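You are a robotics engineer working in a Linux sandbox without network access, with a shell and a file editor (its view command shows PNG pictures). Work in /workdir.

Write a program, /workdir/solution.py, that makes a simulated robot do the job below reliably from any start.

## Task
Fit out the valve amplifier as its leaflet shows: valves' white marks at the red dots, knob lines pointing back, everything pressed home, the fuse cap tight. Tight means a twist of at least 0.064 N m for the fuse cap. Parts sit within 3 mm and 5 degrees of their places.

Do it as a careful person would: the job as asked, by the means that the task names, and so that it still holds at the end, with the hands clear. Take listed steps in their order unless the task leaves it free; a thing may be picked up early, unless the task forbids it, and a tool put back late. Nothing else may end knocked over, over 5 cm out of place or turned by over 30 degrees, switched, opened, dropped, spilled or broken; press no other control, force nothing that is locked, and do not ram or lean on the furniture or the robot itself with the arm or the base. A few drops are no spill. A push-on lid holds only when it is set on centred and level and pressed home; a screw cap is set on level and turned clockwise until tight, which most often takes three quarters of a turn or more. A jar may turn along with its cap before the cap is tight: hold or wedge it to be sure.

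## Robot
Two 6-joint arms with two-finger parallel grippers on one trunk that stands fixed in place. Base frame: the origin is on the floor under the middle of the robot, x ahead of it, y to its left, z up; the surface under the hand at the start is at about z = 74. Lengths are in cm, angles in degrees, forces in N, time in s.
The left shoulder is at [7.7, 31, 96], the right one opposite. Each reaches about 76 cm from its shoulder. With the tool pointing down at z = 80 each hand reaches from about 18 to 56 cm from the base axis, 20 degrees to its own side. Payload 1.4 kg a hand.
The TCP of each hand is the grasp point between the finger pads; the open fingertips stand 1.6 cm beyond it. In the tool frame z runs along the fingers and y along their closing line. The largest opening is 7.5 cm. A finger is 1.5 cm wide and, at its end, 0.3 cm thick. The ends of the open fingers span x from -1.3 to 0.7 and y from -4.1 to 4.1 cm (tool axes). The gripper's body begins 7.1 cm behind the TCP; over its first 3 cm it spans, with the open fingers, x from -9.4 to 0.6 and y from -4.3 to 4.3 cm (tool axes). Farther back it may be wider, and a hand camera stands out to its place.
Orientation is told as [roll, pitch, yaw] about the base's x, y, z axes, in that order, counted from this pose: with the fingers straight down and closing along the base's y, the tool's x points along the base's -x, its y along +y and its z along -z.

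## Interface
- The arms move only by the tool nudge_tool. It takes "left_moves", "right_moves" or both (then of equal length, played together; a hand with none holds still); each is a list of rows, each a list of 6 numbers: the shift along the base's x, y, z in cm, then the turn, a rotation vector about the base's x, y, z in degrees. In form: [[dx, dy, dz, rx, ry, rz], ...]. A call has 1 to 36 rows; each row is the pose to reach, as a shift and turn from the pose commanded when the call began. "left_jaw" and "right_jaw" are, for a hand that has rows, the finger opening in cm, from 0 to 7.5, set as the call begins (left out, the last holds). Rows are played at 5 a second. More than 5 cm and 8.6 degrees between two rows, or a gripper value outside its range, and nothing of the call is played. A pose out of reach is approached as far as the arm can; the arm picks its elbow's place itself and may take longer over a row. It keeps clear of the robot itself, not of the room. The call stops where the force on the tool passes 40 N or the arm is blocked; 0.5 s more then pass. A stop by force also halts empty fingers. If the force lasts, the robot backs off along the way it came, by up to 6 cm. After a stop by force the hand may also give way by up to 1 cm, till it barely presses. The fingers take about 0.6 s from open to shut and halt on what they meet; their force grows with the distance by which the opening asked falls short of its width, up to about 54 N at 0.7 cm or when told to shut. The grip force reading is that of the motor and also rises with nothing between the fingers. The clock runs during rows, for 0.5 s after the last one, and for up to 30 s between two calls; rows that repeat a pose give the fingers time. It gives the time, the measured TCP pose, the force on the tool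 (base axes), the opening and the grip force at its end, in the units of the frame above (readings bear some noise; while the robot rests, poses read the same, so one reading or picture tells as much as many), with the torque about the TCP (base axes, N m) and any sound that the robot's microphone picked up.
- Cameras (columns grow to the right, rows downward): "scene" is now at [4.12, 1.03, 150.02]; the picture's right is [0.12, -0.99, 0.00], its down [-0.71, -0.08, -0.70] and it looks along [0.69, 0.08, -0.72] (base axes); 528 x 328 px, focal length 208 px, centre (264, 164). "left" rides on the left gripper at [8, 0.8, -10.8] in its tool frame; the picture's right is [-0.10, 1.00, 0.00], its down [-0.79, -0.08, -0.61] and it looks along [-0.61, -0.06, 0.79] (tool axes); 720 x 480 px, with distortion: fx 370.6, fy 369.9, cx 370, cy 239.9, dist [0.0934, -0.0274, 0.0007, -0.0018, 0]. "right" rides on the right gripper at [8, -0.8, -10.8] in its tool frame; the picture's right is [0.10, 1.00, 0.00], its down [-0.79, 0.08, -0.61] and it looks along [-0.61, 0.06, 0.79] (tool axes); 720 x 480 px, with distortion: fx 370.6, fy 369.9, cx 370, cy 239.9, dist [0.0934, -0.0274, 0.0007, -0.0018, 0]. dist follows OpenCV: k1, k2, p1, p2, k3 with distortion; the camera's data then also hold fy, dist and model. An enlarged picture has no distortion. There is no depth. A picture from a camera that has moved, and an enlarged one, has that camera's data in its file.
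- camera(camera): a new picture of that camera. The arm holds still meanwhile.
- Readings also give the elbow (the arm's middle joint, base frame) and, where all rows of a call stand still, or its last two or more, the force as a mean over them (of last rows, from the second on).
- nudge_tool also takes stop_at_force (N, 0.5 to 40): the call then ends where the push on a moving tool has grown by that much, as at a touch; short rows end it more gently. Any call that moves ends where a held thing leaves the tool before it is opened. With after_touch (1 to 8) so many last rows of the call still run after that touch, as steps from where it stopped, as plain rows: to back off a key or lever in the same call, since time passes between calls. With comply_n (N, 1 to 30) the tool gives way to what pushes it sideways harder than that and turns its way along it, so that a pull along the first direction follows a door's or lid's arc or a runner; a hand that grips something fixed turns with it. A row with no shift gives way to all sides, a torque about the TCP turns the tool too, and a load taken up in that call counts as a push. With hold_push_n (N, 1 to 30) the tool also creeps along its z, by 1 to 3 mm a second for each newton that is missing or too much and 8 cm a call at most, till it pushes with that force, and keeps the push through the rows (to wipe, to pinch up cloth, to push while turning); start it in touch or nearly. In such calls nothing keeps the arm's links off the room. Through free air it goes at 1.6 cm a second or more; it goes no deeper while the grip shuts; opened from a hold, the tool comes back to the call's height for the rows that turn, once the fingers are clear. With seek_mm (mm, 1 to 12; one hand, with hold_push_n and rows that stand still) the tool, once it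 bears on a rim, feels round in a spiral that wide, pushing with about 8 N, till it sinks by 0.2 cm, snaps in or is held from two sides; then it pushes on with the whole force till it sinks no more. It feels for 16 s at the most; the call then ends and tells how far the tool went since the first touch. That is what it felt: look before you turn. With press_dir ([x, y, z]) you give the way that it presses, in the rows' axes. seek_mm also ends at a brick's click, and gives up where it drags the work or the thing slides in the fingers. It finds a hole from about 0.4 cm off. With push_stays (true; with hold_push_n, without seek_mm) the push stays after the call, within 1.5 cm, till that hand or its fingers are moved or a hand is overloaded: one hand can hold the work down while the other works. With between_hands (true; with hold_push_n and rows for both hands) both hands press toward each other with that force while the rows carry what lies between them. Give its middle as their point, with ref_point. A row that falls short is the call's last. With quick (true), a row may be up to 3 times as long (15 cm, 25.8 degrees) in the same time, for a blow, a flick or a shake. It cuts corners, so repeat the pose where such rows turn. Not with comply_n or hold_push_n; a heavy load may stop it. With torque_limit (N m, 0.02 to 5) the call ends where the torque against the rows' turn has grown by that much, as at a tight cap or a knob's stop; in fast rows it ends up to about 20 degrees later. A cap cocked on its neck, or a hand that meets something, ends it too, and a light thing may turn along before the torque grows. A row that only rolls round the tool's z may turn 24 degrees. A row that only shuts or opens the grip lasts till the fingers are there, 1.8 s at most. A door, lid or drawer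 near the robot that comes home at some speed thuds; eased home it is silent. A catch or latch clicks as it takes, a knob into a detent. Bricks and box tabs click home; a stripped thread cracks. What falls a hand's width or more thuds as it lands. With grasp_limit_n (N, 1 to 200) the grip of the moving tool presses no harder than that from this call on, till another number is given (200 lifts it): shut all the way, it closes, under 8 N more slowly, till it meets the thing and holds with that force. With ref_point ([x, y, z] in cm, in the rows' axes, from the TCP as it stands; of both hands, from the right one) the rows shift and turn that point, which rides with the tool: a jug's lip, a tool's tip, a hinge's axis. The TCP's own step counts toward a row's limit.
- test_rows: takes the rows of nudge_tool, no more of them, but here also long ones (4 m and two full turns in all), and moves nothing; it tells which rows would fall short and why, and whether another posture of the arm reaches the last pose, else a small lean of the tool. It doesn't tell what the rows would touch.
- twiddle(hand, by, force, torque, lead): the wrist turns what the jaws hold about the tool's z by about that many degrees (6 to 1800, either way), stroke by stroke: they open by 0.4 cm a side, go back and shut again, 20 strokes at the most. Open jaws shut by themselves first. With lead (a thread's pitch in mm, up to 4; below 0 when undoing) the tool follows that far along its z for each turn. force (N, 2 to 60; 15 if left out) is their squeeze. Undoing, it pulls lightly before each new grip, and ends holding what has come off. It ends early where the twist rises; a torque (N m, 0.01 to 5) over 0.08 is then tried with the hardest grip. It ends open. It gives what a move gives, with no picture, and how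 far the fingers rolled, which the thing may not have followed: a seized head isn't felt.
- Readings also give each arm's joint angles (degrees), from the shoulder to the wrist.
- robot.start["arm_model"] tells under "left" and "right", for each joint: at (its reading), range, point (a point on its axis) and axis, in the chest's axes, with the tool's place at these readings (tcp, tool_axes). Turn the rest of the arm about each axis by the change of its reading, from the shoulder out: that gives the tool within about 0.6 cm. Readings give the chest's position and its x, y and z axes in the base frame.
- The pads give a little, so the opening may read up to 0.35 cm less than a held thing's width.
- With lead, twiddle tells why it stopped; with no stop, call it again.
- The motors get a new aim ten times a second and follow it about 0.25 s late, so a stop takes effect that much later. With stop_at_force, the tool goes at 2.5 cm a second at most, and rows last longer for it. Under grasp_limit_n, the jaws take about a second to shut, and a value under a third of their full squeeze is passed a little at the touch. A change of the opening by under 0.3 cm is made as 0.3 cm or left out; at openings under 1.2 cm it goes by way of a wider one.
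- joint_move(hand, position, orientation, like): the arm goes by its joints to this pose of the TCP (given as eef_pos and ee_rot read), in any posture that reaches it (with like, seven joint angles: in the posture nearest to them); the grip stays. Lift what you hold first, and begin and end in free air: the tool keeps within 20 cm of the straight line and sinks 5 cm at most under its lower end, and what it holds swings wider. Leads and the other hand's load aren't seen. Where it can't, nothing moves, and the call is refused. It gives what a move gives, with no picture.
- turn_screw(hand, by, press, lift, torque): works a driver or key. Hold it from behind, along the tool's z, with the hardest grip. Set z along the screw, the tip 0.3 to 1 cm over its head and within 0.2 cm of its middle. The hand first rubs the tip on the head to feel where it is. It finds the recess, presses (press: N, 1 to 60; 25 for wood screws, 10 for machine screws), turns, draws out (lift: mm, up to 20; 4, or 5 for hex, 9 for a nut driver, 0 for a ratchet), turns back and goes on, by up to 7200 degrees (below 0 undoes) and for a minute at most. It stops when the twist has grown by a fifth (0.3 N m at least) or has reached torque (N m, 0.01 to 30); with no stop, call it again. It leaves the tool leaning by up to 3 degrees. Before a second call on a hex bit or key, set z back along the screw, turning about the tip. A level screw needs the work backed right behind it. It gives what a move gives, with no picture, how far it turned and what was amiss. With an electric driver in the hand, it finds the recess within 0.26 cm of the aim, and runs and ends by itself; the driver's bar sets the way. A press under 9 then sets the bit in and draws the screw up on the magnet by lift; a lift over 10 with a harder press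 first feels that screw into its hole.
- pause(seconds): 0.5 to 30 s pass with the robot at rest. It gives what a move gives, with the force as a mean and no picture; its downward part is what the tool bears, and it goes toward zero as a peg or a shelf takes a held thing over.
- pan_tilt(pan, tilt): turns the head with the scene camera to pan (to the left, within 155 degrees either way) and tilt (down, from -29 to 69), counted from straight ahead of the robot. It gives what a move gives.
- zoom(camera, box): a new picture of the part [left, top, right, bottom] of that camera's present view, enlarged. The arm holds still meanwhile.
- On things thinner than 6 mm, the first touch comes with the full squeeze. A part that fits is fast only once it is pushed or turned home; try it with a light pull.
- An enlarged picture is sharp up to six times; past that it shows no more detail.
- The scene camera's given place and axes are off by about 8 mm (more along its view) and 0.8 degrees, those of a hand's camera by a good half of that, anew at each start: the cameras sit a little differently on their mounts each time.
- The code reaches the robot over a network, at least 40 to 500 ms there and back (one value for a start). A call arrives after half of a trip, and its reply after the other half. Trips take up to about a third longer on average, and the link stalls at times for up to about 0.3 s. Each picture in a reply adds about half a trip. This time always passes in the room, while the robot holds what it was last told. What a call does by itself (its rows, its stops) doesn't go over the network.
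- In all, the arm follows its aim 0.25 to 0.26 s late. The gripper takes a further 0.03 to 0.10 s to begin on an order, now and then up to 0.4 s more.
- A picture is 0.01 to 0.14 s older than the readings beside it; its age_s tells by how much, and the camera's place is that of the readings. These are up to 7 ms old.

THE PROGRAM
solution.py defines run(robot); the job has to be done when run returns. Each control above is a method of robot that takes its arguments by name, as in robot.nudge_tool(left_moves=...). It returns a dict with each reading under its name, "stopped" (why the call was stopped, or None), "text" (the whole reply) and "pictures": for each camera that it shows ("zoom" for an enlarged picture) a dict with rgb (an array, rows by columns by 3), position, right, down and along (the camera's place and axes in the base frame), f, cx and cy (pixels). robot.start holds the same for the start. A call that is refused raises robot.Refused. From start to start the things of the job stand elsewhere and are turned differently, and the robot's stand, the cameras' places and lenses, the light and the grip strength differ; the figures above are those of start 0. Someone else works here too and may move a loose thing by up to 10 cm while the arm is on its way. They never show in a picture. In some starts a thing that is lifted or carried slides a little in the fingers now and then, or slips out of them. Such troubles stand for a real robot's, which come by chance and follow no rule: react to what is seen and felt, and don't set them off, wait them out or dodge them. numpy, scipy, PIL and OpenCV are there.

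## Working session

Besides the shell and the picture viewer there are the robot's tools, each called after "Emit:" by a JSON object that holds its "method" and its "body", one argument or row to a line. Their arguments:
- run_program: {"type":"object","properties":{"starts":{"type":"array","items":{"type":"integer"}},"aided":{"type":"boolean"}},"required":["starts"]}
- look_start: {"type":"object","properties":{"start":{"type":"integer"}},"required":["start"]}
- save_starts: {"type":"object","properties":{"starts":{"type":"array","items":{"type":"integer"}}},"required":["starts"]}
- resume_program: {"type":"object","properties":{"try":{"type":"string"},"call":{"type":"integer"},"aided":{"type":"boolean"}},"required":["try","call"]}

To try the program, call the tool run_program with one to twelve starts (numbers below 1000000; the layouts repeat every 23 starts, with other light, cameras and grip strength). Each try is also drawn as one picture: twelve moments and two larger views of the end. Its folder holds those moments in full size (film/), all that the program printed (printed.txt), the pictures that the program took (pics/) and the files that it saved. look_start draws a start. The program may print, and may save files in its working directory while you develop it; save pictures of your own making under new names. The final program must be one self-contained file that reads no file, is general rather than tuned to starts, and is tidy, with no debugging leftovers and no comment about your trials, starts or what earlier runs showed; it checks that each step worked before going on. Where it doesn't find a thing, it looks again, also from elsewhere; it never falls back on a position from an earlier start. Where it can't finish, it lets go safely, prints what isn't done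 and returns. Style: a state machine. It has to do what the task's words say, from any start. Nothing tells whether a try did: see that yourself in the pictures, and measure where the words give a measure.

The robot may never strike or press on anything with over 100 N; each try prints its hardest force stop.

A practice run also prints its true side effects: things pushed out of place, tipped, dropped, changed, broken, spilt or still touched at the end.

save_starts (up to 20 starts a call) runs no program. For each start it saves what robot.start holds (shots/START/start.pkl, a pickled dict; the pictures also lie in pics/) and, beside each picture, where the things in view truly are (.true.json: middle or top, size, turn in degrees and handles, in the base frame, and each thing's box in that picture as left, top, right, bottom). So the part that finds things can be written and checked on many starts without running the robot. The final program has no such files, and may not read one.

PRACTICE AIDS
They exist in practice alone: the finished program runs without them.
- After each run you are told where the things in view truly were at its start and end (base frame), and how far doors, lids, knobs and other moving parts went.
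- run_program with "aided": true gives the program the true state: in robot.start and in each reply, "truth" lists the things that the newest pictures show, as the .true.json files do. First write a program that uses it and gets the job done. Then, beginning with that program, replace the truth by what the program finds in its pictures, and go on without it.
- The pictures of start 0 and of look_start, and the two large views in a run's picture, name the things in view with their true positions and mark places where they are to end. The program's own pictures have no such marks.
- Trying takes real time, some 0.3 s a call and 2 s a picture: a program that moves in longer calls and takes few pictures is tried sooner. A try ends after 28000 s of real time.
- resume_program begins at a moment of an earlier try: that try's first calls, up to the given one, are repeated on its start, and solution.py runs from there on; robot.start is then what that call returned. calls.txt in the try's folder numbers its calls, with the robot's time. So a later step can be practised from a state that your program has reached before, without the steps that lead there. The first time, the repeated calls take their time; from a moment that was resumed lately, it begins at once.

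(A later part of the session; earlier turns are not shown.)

Emit:
{"method": "run_program", "body": {
  "starts": [230,231,232,233,234,235,236,237,238,239,241,243]
}}

```text
start 230: the program ran to its end; ended at 823 s after 545 calls; force stops 0; side effects: none; picture: runs/067_start230/film.png
truly, at the start (base frame, cm): small driver valve middle [44.7, -25.1, 79.0], turned -37.0 degrees; black output valve middle [43.7, -18.0, 79.9], turned -52.0 degrees; black output valve middle [51.8, -24.2, 79.9], turned -122.0 degrees; red rectifier valve middle [50.8, -17.0, 79.6], turned -102.0 degrees; valve shield middle [62.6, 26.3, 78.8], turned -112.0 degrees; fuse cap middle [41.5, 24.3, 75.1], turned -111.0 degrees; large knob middle [36.9, 15.9, 74.9], turned -51.0 degrees; small knob middle [57.2, -35.2, 74.9], turned -96.0 degrees; black key middle [48.2, 34.0, 75.3], turned -89.0 degrees; white high c key middle [50.7, 44.4, 74.8], turned -91.0 degrees; white d key middle [50.7, 49.8, 74.8], turned -92.0 degrees; white f key middle [50.7, 39.0, 74.8], turned -91.0 degrees; white a key middle [50.7, 55.2, 74.8], turned -92.0 degrees; black key middle [60.0, 34.0, 75.3], turned -88.0 degrees; fuse block middle [54.7, 24.8, 74.8], turned -90.0 degrees; valve block middle [47.8, -21.1, 75.0], turned -82.0 degrees
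truly, at the end (base frame, cm): black output valve middle [53.8, -1.1, 84.9], turned -90.0 degrees; black output valve middle [53.8, 4.7, 84.9], turned -90.0 degrees; red rectifier valve middle [53.8, -6.9, 84.6], turned -90.0 degrees; valve shield middle [53.8, 10.8, 84.0], turned -126.0 degrees; fuse cap middle [48.0, -6.5, 81.6], turned -115.0 degrees; large knob middle [48.0, 2.0, 80.4], turned -90.0 degrees; small knob middle [48.0, 8.2, 80.4], turned -90.0 degrees; black key middle [48.2, 34.0, 75.3], turned -89.0 degrees; white f key middle [50.7, 39.0, 74.8], turned -91.0 degrees; white high c key middle [50.7, 44.4, 74.8], turned -91.0 degrees; white d key middle [50.7, 49.8, 74.8], turned -92.0 degrees; white a key middle [50.7, 55.2, 74.8], turned -92.0 degrees; valve block middle [47.7, -21.1, 75.0], turned -82.0 degrees; fuse block middle [54.6, 24.8, 74.8], turned -90.0 degrees; black key middle [60.0, 34.0, 75.3], turned -88.0 degrees
All parts are fitted.

start 231: the program ran to its end; ended at 727 s after 535 calls; force stops 0; side effects: none; picture: runs/067_start231/film.png
truly, at the start (base frame, cm): small driver valve middle [50.2, -24.6, 79.0], turned -49.0 degrees; black output valve middle [50.8, -17.4, 79.9], turned -64.0 degrees; black output valve middle [57.4, -25.1, 79.9], turned -134.0 degrees; red rectifier valve middle [57.9, -17.9, 79.6], turned -114.0 degrees; valve shield middle [61.9, 21.6, 78.8], turned -117.0 degrees; fuse cap middle [41.7, 20.7, 75.1], turned -99.0 degrees; large knob middle [39.9, 15.9, 74.9], turned -57.0 degrees; small knob middle [41.2, -31.3, 74.9], turned -162.0 degrees; fuse block middle [51.3, 20.5, 74.8], turned -62.0 degrees; valve amplifier middle [54.0, 2.0, 79.7], turned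 -90.0 degrees; black key middle [48.2, 34.0, 75.3], turned -89.0 degrees; white f key middle [50.7, 39.0, 74.8], turned -91.0 degrees; black key middle [60.0, 34.0, 75.3], turned -88.0 degrees
truly, at the end (base frame, cm): black output valve middle [53.8, -1.1, 84.9], turned -90.0 degrees; black output valve middle [53.8, 4.7, 84.9], turned -90.0 degrees; red rectifier valve middle [53.8, -6.9, 84.6], turned -90.0 degrees; valve shield middle [53.8, 10.8, 84.0], turned -111.0 degrees; fuse cap middle [48.0, -6.5, 81.6], turned -113.0 degrees; large knob middle [48.0, 2.0, 80.4], turned -90.0 degrees; small knob middle [48.0, 8.2, 80.4], turned -90.0 degrees; black key middle [48.2, 34.0, 75.3], turned -89.0 degrees; white f key middle [50.7, 39.0, 74.8], turned -91.0 degrees; white high c key middle [50.7, 44.4, 74.8], turned -91.0 degrees; white d key middle [50.7, 49.8, 74.8], turned -92.0 degrees; white a key middle [50.7, 55.2, 74.8], turned -92.0 degrees; valve block middle [53.9, -21.2, 75.0], turned -94.0 degrees; fuse block middle [51.1, 20.5, 74.8], turned -62.0 degrees; black key middle [60.0, 34.0, 75.3], turned -88.0 degrees
All parts are fitted.

start 232: the program ran to its end; ended at 841 s after 511 calls; force stops 1, the hardest at 40 N; side effects: none; picture: runs/067_start232/film.png
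truly, at the start (base frame, cm): small driver valve middle [46.5, -26.2, 79.0], turned -31.0 degrees; black output valve middle [44.8, -19.2, 79.9], turned -46.0 degrees; black output valve middle [53.5, -24.4, 79.9], turned -116.0 degrees; red rectifier valve middle [51.8, -17.4, 79.6], turned -96.0 degrees; valve shield middle [63.8, 21.8, 78.8], turned -102.0 degrees; fuse cap middle [37.4, 20.3, 75.1], turned -62.0 degrees; large knob middle [49.3, 20.7, 74.9], turned -29.0 degrees; small knob middle [56.8, -34.0, 74.9], turned -163.0 degrees; black key middle [48.2, 34.0, 75.3], turned -89.0 degrees; white high c key middle [50.7, 44.4, 74.8], turned -91.0 degrees; white f key middle [50.7, 39.0, 74.8], turned -91.0 degrees; white d key middle [50.7, 49.8, 74.8], turned -92.0 degrees; white a key middle [50.7, 55.2, 74.8], turned -92.0 degrees; black key middle [60.0, 34.0, 75.3], turned -88.0 degrees; valve block middle [49.1, -21.8, 75.0], turned -76.0 degrees; fuse block middle [56.9, 21.5, 74.8], turned -117.0 degrees
truly, at the end (base frame, cm): black output valve middle [53.8, -1.1, 84.9], turned -90.0 degrees; black output valve middle [53.8, 4.7, 84.9], turned -90.0 degrees; red rectifier valve middle [53.8, -6.9, 84.6], turned -90.0 degrees; valve shield middle [53.8, 10.8, 84.0], turned -107.0 degrees; fuse cap middle [48.0, -6.5, 81.6], turned -112.0 degrees; large knob middle [48.0, 2.0, 80.4], turned -91.0 degrees; small knob middle [48.0, 8.2, 80.4], turned -90.0 degrees; black key middle [48.2, 34.0, 75.3], turned -89.0 degrees; white f key middle [50.7, 39.0, 74.8], turned -91.0 degrees; white high c key middle [50.7, 44.4, 74.8], turned -91.0 degrees; white d key middle [50.7, 49.8, 74.8], turned -92.0 degrees; white a key middle [50.7,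 55.2, 74.8], turned -92.0 degrees; valve block middle [49.0, -21.9, 75.0], turned -76.0 degrees; black key middle [60.0, 34.0, 75.3], turned -88.0 degrees; fuse block middle [56.7, 21.6, 74.8], turned -117.0 degrees
All parts are fitted.

start 233: the program ran to its end; ended at 905 s after 556 calls; force stops 0; side effects: none; picture: runs/067_start233/film.png
truly, at the start (base frame, cm): small driver valve middle [45.4, -24.7, 79.0], turned -53.0 degrees; black output valve middle [46.4, -17.5, 79.9], turned -68.0 degrees; black output valve middle [52.6, -25.6, 79.9], turned -138.0 degrees; red rectifier valve middle [53.5, -18.5, 79.6], turned -118.0 degrees; valve shield middle [61.5, 25.5, 78.8], turned -95.0 degrees; fuse cap middle [55.1, 27.5, 75.1], turned -61.0 degrees; large knob middle [43.8, 20.9, 74.9], turned -38.0 degrees; small knob middle [49.6, -35.7, 74.9], turned -164.0 degrees; black key middle [48.2, 34.0, 75.3], turned -89.0 degrees; white high c key middle [50.7, 44.4, 74.8], turned -91.0 degrees; white f key middle [50.7, 39.0, 74.8], turned -91.0 degrees; white d key middle [50.7, 49.8, 74.8], turned -92.0 degrees; white a key middle [50.7, 55.2, 74.8], turned -92.0 degrees; black key middle [60.0, 34.0, 75.3], turned -88.0 degrees; valve block middle [49.5, -21.6, 75.0], turned -98.0 degrees; fuse block middle [54.0, 21.7, 74.8], turned -86.0 degrees
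truly, at the end (base frame, cm): black output valve middle [53.8, -1.1, 84.9], turned -90.0 degrees; black output valve middle [53.8, 4.7, 84.9], turned -90.0 degrees; red rectifier valve middle [53.8, -6.9, 84.6], turned -90.0 degrees; valve shield middle [53.8, 10.8, 84.0], turned -101.0 degrees; fuse cap middle [48.0, -6.5, 81.6], turned -67.0 degrees; large knob middle [48.0, 2.0, 80.4], turned -91.0 degrees; small knob middle [48.0, 8.2, 80.4], turned -90.0 degrees; black key middle [48.2, 34.0, 75.3], turned -89.0 degrees; white f key middle [50.7, 39.0, 74.8], turned -91.0 degrees; white high c key middle [50.7, 44.4, 74.8], turned -91.0 degrees; white d key middle [50.7, 49.8, 74.8], turned -92.0 degrees; white a key middle [50.7, 55.2, 74.8], turned -92.0 degrees; valve block middle [49.3, -21.5, 75.0], turned -97.0 degrees; fuse block middle [53.8, 21.6, 74.8], turned -86.0 degrees; black key middle [60.0, 34.0, 75.3], turned -88.0 degrees
All parts are fitted.

start 234: the program ran to its end; ended at 921 s after 521 calls; force stops 0; side effects: none; picture: runs/067_start234/film.png
truly, at the start (base frame, cm): small driver valve middle [52.9, -26.5, 79.0], turned -36.0 degrees; black output valve middle [51.8, -19.4, 79.9], turned -51.0 degrees; black output valve middle [60.0, -25.4, 79.9], turned -121.0 degrees; red rectifier valve middle [58.9, -18.3, 79.6], turned -101.0 degrees; valve shield middle [62.4, 21.6, 78.8], turned -106.0 degrees; fuse cap middle [35.5, 20.9, 75.1], turned -111.0 degrees; large knob middle [41.4, 12.5, 74.9], turned -23.0 degrees; small knob middle [42.7, -26.0, 74.9], turned -137.0 degrees; black key middle [48.2, 34.0, 75.3], turned -89.0 degrees; white high c key middle [50.7, 44.4, 74.8], turned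 -91.0 degrees; white f key middle [50.7, 39.0, 74.8], turned -91.0 degrees; white d key middle [50.7, 49.8, 74.8], turned -92.0 degrees; white a key middle [50.7, 55.2, 74.8], turned -92.0 degrees; fuse block middle [55.3, 26.6, 74.8], turned -67.0 degrees; black key middle [60.0, 34.0, 75.3], turned -88.0 degrees
truly, at the end (base frame, cm): glass fuse middle [48.0, -6.5, 80.8], turned -80.0 degrees; black output valve middle [53.8, -1.1, 84.9], turned -90.0 degrees; black output valve middle [53.8, 4.7, 84.9], turned -90.0 degrees; red rectifier valve middle [53.8, -6.9, 84.6], turned -90.0 degrees; valve shield middle [53.8, 10.8, 84.0], turned -97.0 degrees; fuse cap middle [48.0, -6.5, 81.6], turned -161.0 degrees; large knob middle [48.0, 2.0, 80.4], turned -90.0 degrees; small knob middle [48.0, 8.2, 80.4], turned -90.0 degrees; black key middle [48.2, 34.0, 75.3], turned -89.0 degrees; white f key middle [50.7, 39.0, 74.8], turned -91.0 degrees; white high c key middle [50.7, 44.4, 74.8], turned -91.0 degrees; white d key middle [50.7, 49.8, 74.8], turned -92.0 degrees; white a key middle [50.7, 55.2, 74.8], turned -92.0 degrees; fuse block middle [55.2, 26.5, 74.8], turned -67.0 degrees; black key middle [60.0, 34.0, 75.3], turned -88.0 degrees; valve block middle [55.7, -22.4, 75.0], turned -81.0 degrees
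large knob: it is not where it was
All parts are fitted.

start 235: the program ran to its end; ended at 764 s after 551 calls; force stops 0; side effects: none; picture: runs/067_start235/film.png
truly, at the start (base frame, cm): glass fuse middle [53.6, 21.3, 76.0], turned -94.0 degrees; small driver valve middle [47.3, -26.0, 79.0], turned -49.0 degrees; black output valve middle [47.8, -18.8, 79.9], turned -64.0 degrees; black output valve middle [54.5, -26.5, 79.9], turned -134.0 degrees; red rectifier valve middle [55.0, -19.3, 79.6], turned -114.0 degrees; valve shield middle [68.3, 20.1, 78.8], turned -76.0 degrees; large knob middle [36.3, 10.3, 74.9], turned -39.0 degrees; small knob middle [57.4, -34.3, 74.9], turned -157.0 degrees; valve amplifier middle [54.0, 2.0, 79.7], turned -90.0 degrees; fuse block middle [53.6, 21.3, 74.8], turned -94.0 degrees; black key middle [48.2, 34.0, 75.3], turned -89.0 degrees; white f key middle [50.7, 39.0, 74.8], turned -91.0 degrees; valve block middle [51.2, -22.7, 75.0], turned -94.0 degrees; black key middle [60.0, 34.0, 75.3], turned -88.0 degrees; white high c key middle [50.7, 44.4, 74.8], turned -91.0 degrees
truly, at the end (base frame, cm): black output valve middle [53.8, -1.1, 84.9], turned -90.0 degrees; black output valve middle [53.8, 4.7, 84.9], turned -90.0 degrees; red rectifier valve middle [53.8, -6.9, 84.6], turned -90.0 degrees; valve shield middle [53.8, 10.8, 84.0], turned -72.0 degrees; fuse cap middle [48.0, -6.5, 81.6], turned -106.0 degrees; large knob middle [48.0, 2.0, 80.4], turned -89.0 degrees; small knob middle [48.0, 8.2, 80.4], turned -90.0 degrees; black key middle [48.2, 34.0, 75.3], turned -89.0 degrees; white f key middle [50.7, 39.0, 74.8], turned -91.0 degrees; white high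 c key middle [50.7, 44.4, 74.8], turned -91.0 degrees; white d key middle [50.7, 49.8, 74.8], turned -92.0 degrees; white a key middle [50.7, 55.2, 74.8], turned -92.0 degrees; valve block middle [51.0, -22.7, 75.0], turned -94.0 degrees; black key middle [60.0, 34.0, 75.3], turned -88.0 degrees; fuse block middle [53.6, 21.1, 74.8], turned -94.0 degrees
All parts are fitted.

start 236: the program ran to its end; ended at 836 s after 558 calls; force stops 0; side effects: none; picture: runs/067_start236/film.png
truly, at the start (base frame, cm): small driver valve middle [48.1, -26.2, 79.0], turned -46.0 degrees; black output valve middle [48.2, -19.0, 79.9], turned -61.0 degrees; black output valve middle [55.3, -26.3, 79.9], turned -131.0 degrees; red rectifier valve middle [55.4, -19.1, 79.6], turned -111.0 degrees; valve shield middle [63.0, 22.0, 78.8], turned -56.0 degrees; fuse cap middle [43.0, 20.0, 75.1], turned -118.0 degrees; large knob middle [36.0, 17.2, 74.9], turned -48.0 degrees; small knob middle [36.0, -23.1, 74.9], turned -107.0 degrees; black key middle [48.2, 34.0, 75.3], turned -89.0 degrees; white high c key middle [50.7, 44.4, 74.8], turned -91.0 degrees; white f key middle [50.7, 39.0, 74.8], turned -91.0 degrees; white d key middle [50.7, 49.8, 74.8], turned -92.0 degrees; white a key middle [50.7, 55.2, 74.8], turned -92.0 degrees; black key middle [60.0, 34.0, 75.3], turned -88.0 degrees; fuse block middle [52.0, 20.1, 74.8], turned -88.0 degrees; valve block middle [51.7, -22.6, 75.0], turned -91.0 degrees
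truly, at the end (base frame, cm): black output valve middle [53.8, -1.1, 84.9], turned -90.0 degrees; black output valve middle [53.8, 4.7, 84.9], turned -90.0 degrees; red rectifier valve middle [53.8, -6.9, 84.6], turned -90.0 degrees; valve shield middle [53.8, 10.8, 84.0], turned -47.0 degrees; fuse cap middle [48.0, -6.5, 81.6], turned -123.0 degrees; large knob middle [48.0, 2.0, 80.4], turned -89.0 degrees; small knob middle [48.0, 8.2, 80.4], turned -90.0 degrees; black key middle [48.2, 34.0, 75.3], turned -89.0 degrees; white f key middle [50.7, 39.0, 74.8], turned -91.0 degrees; white high c key middle [50.7, 44.4, 74.8], turned -91.0 degrees; white d key middle [50.7, 49.8, 74.8], turned -92.0 degrees; white a key middle [50.7, 55.2, 74.8], turned -92.0 degrees; valve block middle [51.6, -22.6, 75.0], turned -91.0 degrees; fuse block middle [51.9, 20.1, 74.8], turned -88.0 degrees; black key middle [60.0, 34.0, 75.3], turned -88.0 degrees
All parts are fitted.

start 237: the program ran to its end; ended at 710 s after 537 calls; force stops 0; side effects: none; picture: runs/067_start237/film.png
truly, at the start (base frame, cm): small driver valve middle [49.7, -24.4, 79.0], turned -33.0 degrees; black output valve middle [48.2, -17.4, 79.9], turned -48.0 degrees; black output valve middle [56.7, -22.9, 79.9], turned -118.0 degrees; red rectifier valve middle [55.3, -15.9, 79.6], turned -98.0 degrees; valve shield middle [62.3, 22.7, 78.8], turned -126.0 degrees; fuse cap middle [48.4, 21.3, 75.1], turned -113.0 degrees; large knob middle [42.6, 21.0, 74.9], turned -16.0 degrees; small knob middle [38.4, -28.9, 74.9], turned -125.0 degrees; white d key middle [50.7, 49.8, 74.8], turned -92.0 degrees; white high c key middle [50.7, 44.4, 74.8], turned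 -91.0 degrees; black key middle [48.2, 34.0, 75.3], turned -89.0 degrees; white f key middle [50.7, 39.0, 74.8], turned -91.0 degrees; white a key middle [50.7, 55.2, 74.8], turned -92.0 degrees; black key middle [60.0, 34.0, 75.3], turned -88.0 degrees; fuse block middle [54.8, 21.0, 74.8], turned -92.0 degrees
truly, at the end (base frame, cm): black output valve middle [53.8, -1.1, 84.9], turned -90.0 degrees; black output valve middle [53.8, 4.7, 84.9], turned -90.0 degrees; red rectifier valve middle [53.8, -6.9, 84.6], turned -90.0 degrees; valve shield middle [53.8, 10.8, 84.0], turned -126.0 degrees; fuse cap middle [48.0, -6.5, 81.6], turned -118.0 degrees; large knob middle [48.0, 2.0, 80.4], turned -90.0 degrees; small knob middle [48.0, 8.2, 80.4], turned -90.0 degrees; black key middle [48.2, 34.0, 75.3], turned -89.0 degrees; white f key middle [50.7, 39.0, 74.8], turned -91.0 degrees; white high c key middle [50.7, 44.4, 74.8], turned -91.0 degrees; white d key middle [50.7, 49.8, 74.8], turned -92.0 degrees; white a key middle [50.7, 55.2, 74.8], turned -92.0 degrees; valve block middle [52.3, -20.2, 75.0], turned -78.0 degrees; black key middle [60.0, 34.0, 75.3], turned -88.0 degrees; fuse block middle [54.8, 21.1, 74.8], turned -92.0 degrees
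All parts are fitted.

start 238: the program ran to its end; ended at 785 s after 568 calls; force stops 0; side effects: none; picture: runs/067_start238/film.png
truly, at the start (base frame, cm): small driver valve middle [39.4, -22.9, 79.0], turned -64.0 degrees; black output valve middle [41.8, -16.1, 79.9], turned -79.0 degrees; black output valve middle [46.2, -25.3, 79.9], turned -149.0 degrees; red rectifier valve middle [48.6, -18.5, 79.6], turned -129.0 degrees; valve shield middle [63.6, 20.5, 78.8], turned -89.0 degrees; fuse cap middle [40.5, 25.4, 75.1], turned -64.0 degrees; large knob middle [41.4, 18.9, 74.9], turned -8.0 degrees; small knob middle [58.8, -29.7, 74.9], turned -92.0 degrees; black key middle [48.2, 34.0, 75.3], turned -89.0 degrees; white high c key middle [50.7, 44.4, 74.8], turned -91.0 degrees; white d key middle [50.7, 49.8, 74.8], turned -92.0 degrees; white f key middle [50.7, 39.0, 74.8], turned -91.0 degrees; white a key middle [50.7, 55.2, 74.8], turned -92.0 degrees; valve block middle [44.0, -20.7, 75.0], turned -109.0 degrees; black key middle [60.0, 34.0, 75.3], turned -88.0 degrees; fuse block middle [57.7, 24.7, 74.8], turned -91.0 degrees
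truly, at the end (base frame, cm): black output valve middle [53.8, -1.1, 84.9], turned -90.0 degrees; black output valve middle [53.8, 4.7, 84.9], turned -90.0 degrees; red rectifier valve middle [53.8, -6.9, 84.6], turned -90.0 degrees; valve shield middle [53.8, 10.8, 84.0], turned -85.0 degrees; fuse cap middle [48.0, -6.5, 81.6], turned -69.0 degrees; large knob middle [48.0, 2.0, 80.4], turned -90.0 degrees; small knob middle [48.0, 8.2, 80.4], turned -90.0 degrees; black key middle [48.2, 34.0, 75.3], turned -89.0 degrees; white f key middle [50.7, 39.0, 74.8], turned -91.0 degrees; white high c key middle [50.7, 44.4, 74.8], turned -91.0 degrees; white d key middle [50.7, 49.8, 74.8], turned -92.0 degrees; white a key middle [50.7, 55.2, 74.8], turned -92.0 degrees; valve block middle [43.9, -20.7, 75.0], turned -109.0 degrees; black key middle [60.0, 34.0, 75.3], turned -88.0 degrees; fuse block middle [57.6, 24.7, 74.8], turned -91.0 degrees
All parts are fitted.

start 239: the program ran to its end; ended at 828 s after 543 calls; force stops 0; side effects: none; picture: runs/067_start239/film.png
truly, at the start (base frame, cm): small driver valve middle [46.1, -26.6, 79.0], turned -44.0 degrees; black output valve middle [45.9, -19.4, 79.9], turned -59.0 degrees; black output valve middle [53.3, -26.4, 79.9], turned -129.0 degrees; red rectifier valve middle [53.1, -19.2, 79.6], turned -109.0 degrees; valve shield middle [64.9, 24.3, 78.8], turned -70.0 degrees; fuse cap middle [46.0, 27.8, 75.1], turned -72.0 degrees; large knob middle [44.6, 21.4, 74.9], turned -56.0 degrees; small knob middle [38.9, -28.9, 74.9], turned -154.0 degrees; white d key middle [50.7, 49.8, 74.8], turned -92.0 degrees; white high c key middle [50.7, 44.4, 74.8], turned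 -91.0 degrees; black key middle [48.2, 34.0, 75.3], turned -89.0 degrees; white f key middle [50.7, 39.0, 74.8], turned -91.0 degrees; white a key middle [50.7, 55.2, 74.8], turned -92.0 degrees; black key middle [60.0, 34.0, 75.3], turned -88.0 degrees; valve block middle [49.6, -22.9, 75.0], turned -89.0 degrees; fuse block middle [58.4, 25.4, 74.8], turned -97.0 degrees
truly, at the end (base frame, cm): black output valve middle [53.8, -1.1, 84.9], turned -90.0 degrees; black output valve middle [53.8, 4.7, 84.9], turned -90.0 degrees; red rectifier valve middle [53.8, -6.9, 84.6], turned -90.0 degrees; valve shield middle [53.8, 10.8, 84.0], turned -78.0 degrees; fuse cap middle [48.0, -6.5, 81.6], turned -88.0 degrees; large knob middle [48.0, 2.0, 80.4], turned -90.0 degrees; small knob middle [48.0, 8.2, 80.4], turned -90.0 degrees; black key middle [48.2, 34.0, 75.3], turned -89.0 degrees; white f key middle [50.7, 39.0, 74.8], turned -91.0 degrees; white high c key middle [50.7, 44.4, 74.8], turned -91.0 degrees; white d key middle [50.7, 49.8, 74.8], turned -92.0 degrees; white a key middle [50.7, 55.2, 74.8], turned -92.0 degrees; valve block middle [49.5, -22.9, 75.0], turned -89.0 degrees; black key middle [60.0, 34.0, 75.3], turned -88.0 degrees
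fuse cap: it is not where it was
All parts are fitted.

start 241: the program ran to its end; ended at 950 s after 647 calls; force stops 0; side effects: none; picture: runs/067_start241/film.png
truly, at the start (base frame, cm): glass fuse middle [52.3, -23.9, 76.0], turned -112.0 degrees; valve shield middle [61.6, -30.3, 78.8], turned -126.0 degrees; fuse cap middle [51.9, -15.2, 75.1], turned -129.0 degrees; large knob middle [41.4, -13.2, 74.9], turned -59.0 degrees; valve amplifier middle [39.6, -36.8, 79.7], turned -135.0 degrees; valve block middle [19.3, -48.7, 75.0], turned -141.0 degrees; fuse block middle [52.3, -23.9, 74.8], turned -112.0 degrees; amplifier leaflet middle [48.7, -63.6, 87.3], turned -136.0 degrees; black key middle [58.1, -10.0, 75.3], turned -134.0 degrees; white f key middle [63.4, -8.3, 74.8], turned -136.0 degrees; black key middle [66.5, -18.4, 75.3], turned -133.0 degrees
truly, at the end (base frame, cm): black output valve middle [37.3, -38.8, 84.9], turned -135.0 degrees; black output valve middle [41.4, -34.7, 84.9], turned -135.0 degrees; red rectifier valve middle [33.2, -42.9, 84.6], turned -135.0 degrees; valve shield middle [45.7, -30.4, 84.0], turned -138.0 degrees; fuse cap middle [29.3, -38.5, 81.6], turned 160.0 degrees; large knob middle [35.4, -32.5, 80.4], turned -136.0 degrees; small knob middle [39.7, -28.1, 80.4], turned -135.0 degrees; valve block middle [19.3, -48.6, 75.0], turned -141.0 degrees; valve amplifier middle [39.6, -36.8, 79.7], turned -135.0 degrees; amplifier leaflet middle [48.7, -63.6, 87.3], turned -136.0 degrees
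All parts are fitted.

start 243: the program ran to its end; ended at 840 s after 635 calls; force stops 0; side effects: none; picture: runs/067_start243/film.png
truly, at the start (base frame, cm): small driver valve middle [57.8, 21.6, 79.0], turned 0.0 degrees; black output valve middle [52.7, 26.7, 79.9], turned -15.0 degrees; black output valve middle [62.9, 26.6, 79.9], turned -85.0 degrees; red rectifier valve middle [57.8, 31.8, 79.6], turned -65.0 degrees; large knob middle [19.5, 47.1, 74.9], turned -26.0 degrees; small knob middle [44.8, 13.2, 74.9], turned -79.0 degrees; valve amplifier middle [36.8, 39.6, 79.7], turned -45.0 degrees; fuse block middle [26.5, 54.3, 74.8], turned -33.0 degrees; valve block middle [57.8, 26.7, 75.0], turned -45.0 degrees; amplifier leaflet middle [53.5, 58.9, 87.3], turned -46.0 degrees; black key middle [10.1, 58.1, 75.3], turned -44.0 degrees
truly, at the end (base frame, cm): black output valve middle [38.8, 37.3, 84.9], turned -45.0 degrees; black output valve middle [34.7, 41.4, 84.9], turned -45.0 degrees; red rectifier valve middle [42.9, 33.1, 84.6], turned -45.0 degrees; valve shield middle [30.4, 45.7, 84.0], turned -80.0 degrees; fuse cap middle [38.5, 29.3, 81.6], turned -51.0 degrees; large knob middle [32.5, 35.4, 80.4], turned -45.0 degrees; small knob middle [28.1, 39.7, 80.4], turned -44.0 degrees; white f key middle [8.3, 63.4, 74.8], turned -46.0 degrees; white high c key middle [4.5, 67.2, 74.8], turned -46.0 degrees; black key middle [18.4, 66.5, 75.3], turned -43.0 degrees; fuse block middle [26.5, 54.2, 74.8], turned -33.0 degrees; white d key middle [0.7, 71.1, 74.8], turned -47.0 degrees; white a key middle [-3.2, 74.9, 74.8], turned -47.0 degrees; valve amplifier middle [36.8, 39.6, 79.7], turned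 -45.0 degrees
All parts are fitted.
```

```bash
cd /workdir && cmp solution.py bak/final_067.py && echo same && ls runs/067_start232 && cat runs/067_start232/printed.txt | tail -20 && grep -n -i "stop" runs/067_start232/calls.txt | head -20; head -5 runs/067_start232/calls.txt; cat tools/sum.py | head -60
```

```text
same
calls.txt
film
film.png
pics
printed.txt
solution.py
All parts are fitted.
1 2.6 s nudge_tool
2 4.0 s pan_tilt
3 4.3 s camera
4 4.8 s zoom
5 6.6 s pan_tilt
import sys,re,glob,collections
for r in sys.argv[1:]:
  for d in sorted(glob.glob('/workdir/runs/%s*'%r)):
    L=open(d+'/log.txt').read().split('\n'); st=None; C=collections.defaultdict(collections.Counter); ev=[]; tw=[]; order=[]
    for l in L:
        m=re.match(r'\[(\d+)\] (\w+) (.*?) t=',l)
        if m:
            st,part,n=m[2],m[3],m[1]; C[part][st]+=1
            if part not in order: order.append(part)
            continue
        if 'TROUBLE' in l or 'Traceback' in l: ev.append('#%s %s'%(n,l[:110]))
        if st=='press' and ' sight amplifier' in l: C[part]['repress']+=1
        if st=='search' and 'outlook' in l: C[part]['looks']+=1
        if st=='inspect' and 'outlook' in l: C[part]['insp']+=1
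        if st=='screw' and 'Mz=' in l and int(re.search(r'nudge(\d+)',l)[1] if 'nudge' in l else 0)>7 and float(re.search(r'Fz=(-?\d+)',l)[1])>-50: tw.append(re.search(r'Mz=(\S+)',l)[1])
        m=re.search(r'(slid|held) (.*?) (\d\.\d+)/(\d+).*dheld=\[([^]]*)\]',l)
        if m:
            v=[float(x) for x in m[5].split()]
            if max(map(abs,v[:3]))>0.45 or max(map(abs,v[3:5]))>4.5 or m[1]=='held' and float(m[3])<.62: ev.append('#%s %s %s %s %s'%(l.split()[0][1:],m[1],m[2],m[3],v))
        if 'stopped' in l and st not in('press','insert'): ev.append('%s %s %s'%(l.split()[0],st,l[l.index('stopped'):][:90]))
    s=''
    for p in order[1:]:
        c=C[p]; x=''.join(' %s%d'%(k,v) for k,v in (('ins',c['insert']-(2 if p=='shield' else 1)),('pr',c['repress']),('insp',c['insp']),('looks',c['looks']),('aside',c['set_aside'])) if v>0)
        if x: s+=' | '+p+x
    print(d[14:],'looks',C['None']['looks'],s,'| cap',C['fuse cap']['screw'],' '.join(tw[-4:]))
    for e in ev[:12]: print('    ',e)
```

View /workdir/runs/067_start232/film.png

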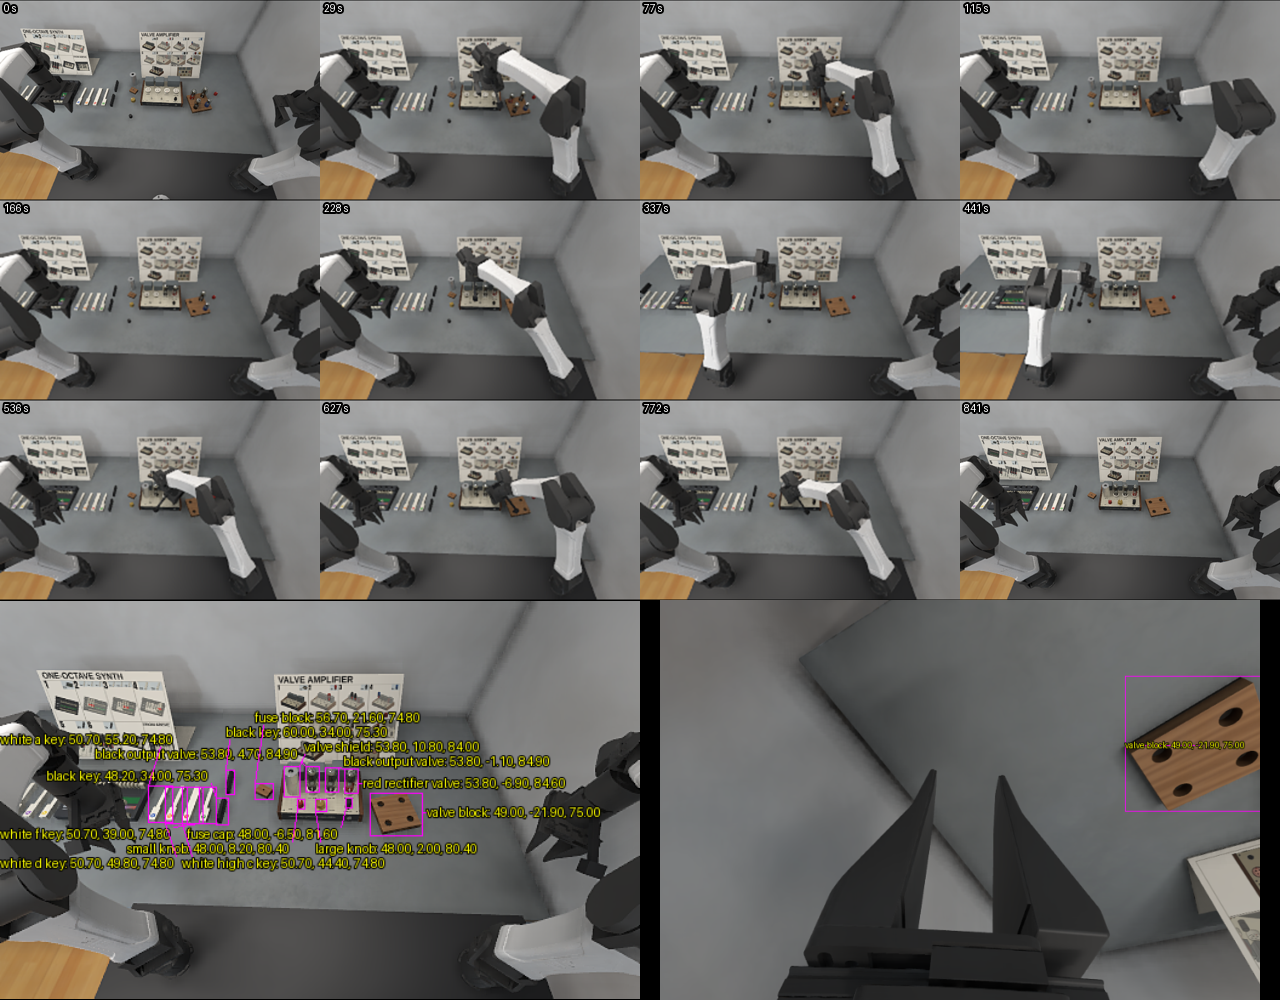

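```bash
cd /workdir && python - <<'E'
import re
L=[l.split() for l in open('runs/067_start232/calls.txt')]
p=0
for l in L:
    t=float(l[1])
    if t-p>7: print(l, round(t-p,1))
    p=t
E
ls runs/067_start232/pics | wc -l; ls runs/067_start232/pics | head; cat tools/seg.sh; cat tools/blob.py | head -40; cat final.sh; cat b.sh
```

```text
310
000_left.json
000_left.png
000_right.json
000_right.png
000_scene.json
000_scene.png
003_scene.json
003_scene.png
004_zoom.json
004_zoom.png
#!/bin/bash
# seg.sh RUNDIR from to : log lines between call numbers
awk -v a=$2 -v b=$3 '{ if (match($0,/^ *[#\[][0-9]+/)) { s=substr($0,RSTART,RLENGTH); gsub(/[^0-9]/,"",s); n=s+0 } if (n>=a && n<=b) print }' /workdir/runs/$1/log.txt | sed -e 's/ tr=\[[^]]*\]//; s/stopped in row [0-9]* ([a-z]* hand): //; s/; the commanded pose is now the measured one//; s/ cpu=[0-9]*//; s/ t=[0-9]*//; s/dtool=\[0. 0. 0. 0. 0. 0.\]//; s/  */ /g' | cut -c1-${W:-170}
exec(open('/workdir/tools/lib.py').read()); import base64
run=find_run(sys.argv[1])
k=[k for k in kept(run) if k['kind']=='state' and k['n']==int(sys.argv[2])][int(sys.argv[3]) if len(sys.argv)>3 else 0]
print(run,k['name'],k['part'],len(k['job'])); open('exp/blob.py','w').write('BLOB=%r\nSTATE=%r\nOFFSET=%d\n'%(base64.b64encode(k['job']).decode(),k['name'],k['n']+OFF.get(run[5:8],0)))
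#!/bin/bash
cd /workdir; ( cat src/doc.py; for f in kin vision model parts arm plan see find job; do cat src/$f.py; echo; echo; done; cat src/main.py ) > solution.py
python3 -m py_compile solution.py; awk 'length>120 {print FILENAME": "FNR" too long"}' solution.py; wc -l solution.py
#!/bin/bash
cd /workdir; ./mk.sh src/{kin,vision,model,parts,arm,plan,see,find,job}.py exp/{aid,dbg}.py "$@"
```

```bash
cd /workdir && wc -l src/*.py && cat exp/f1.py
```

```text
   342 src/arm.py
    12 src/doc.py
   165 src/find.py
   553 src/job.py
   150 src/kin.py
     2 src/main.py
    60 src/model.py
   322 src/parts.py
   294 src/plan.py
   157 src/see.py
   363 src/vision.py
  2420 total
def run(robot):
    j=Job(robot); JOB[0]=j; drive(j)
```

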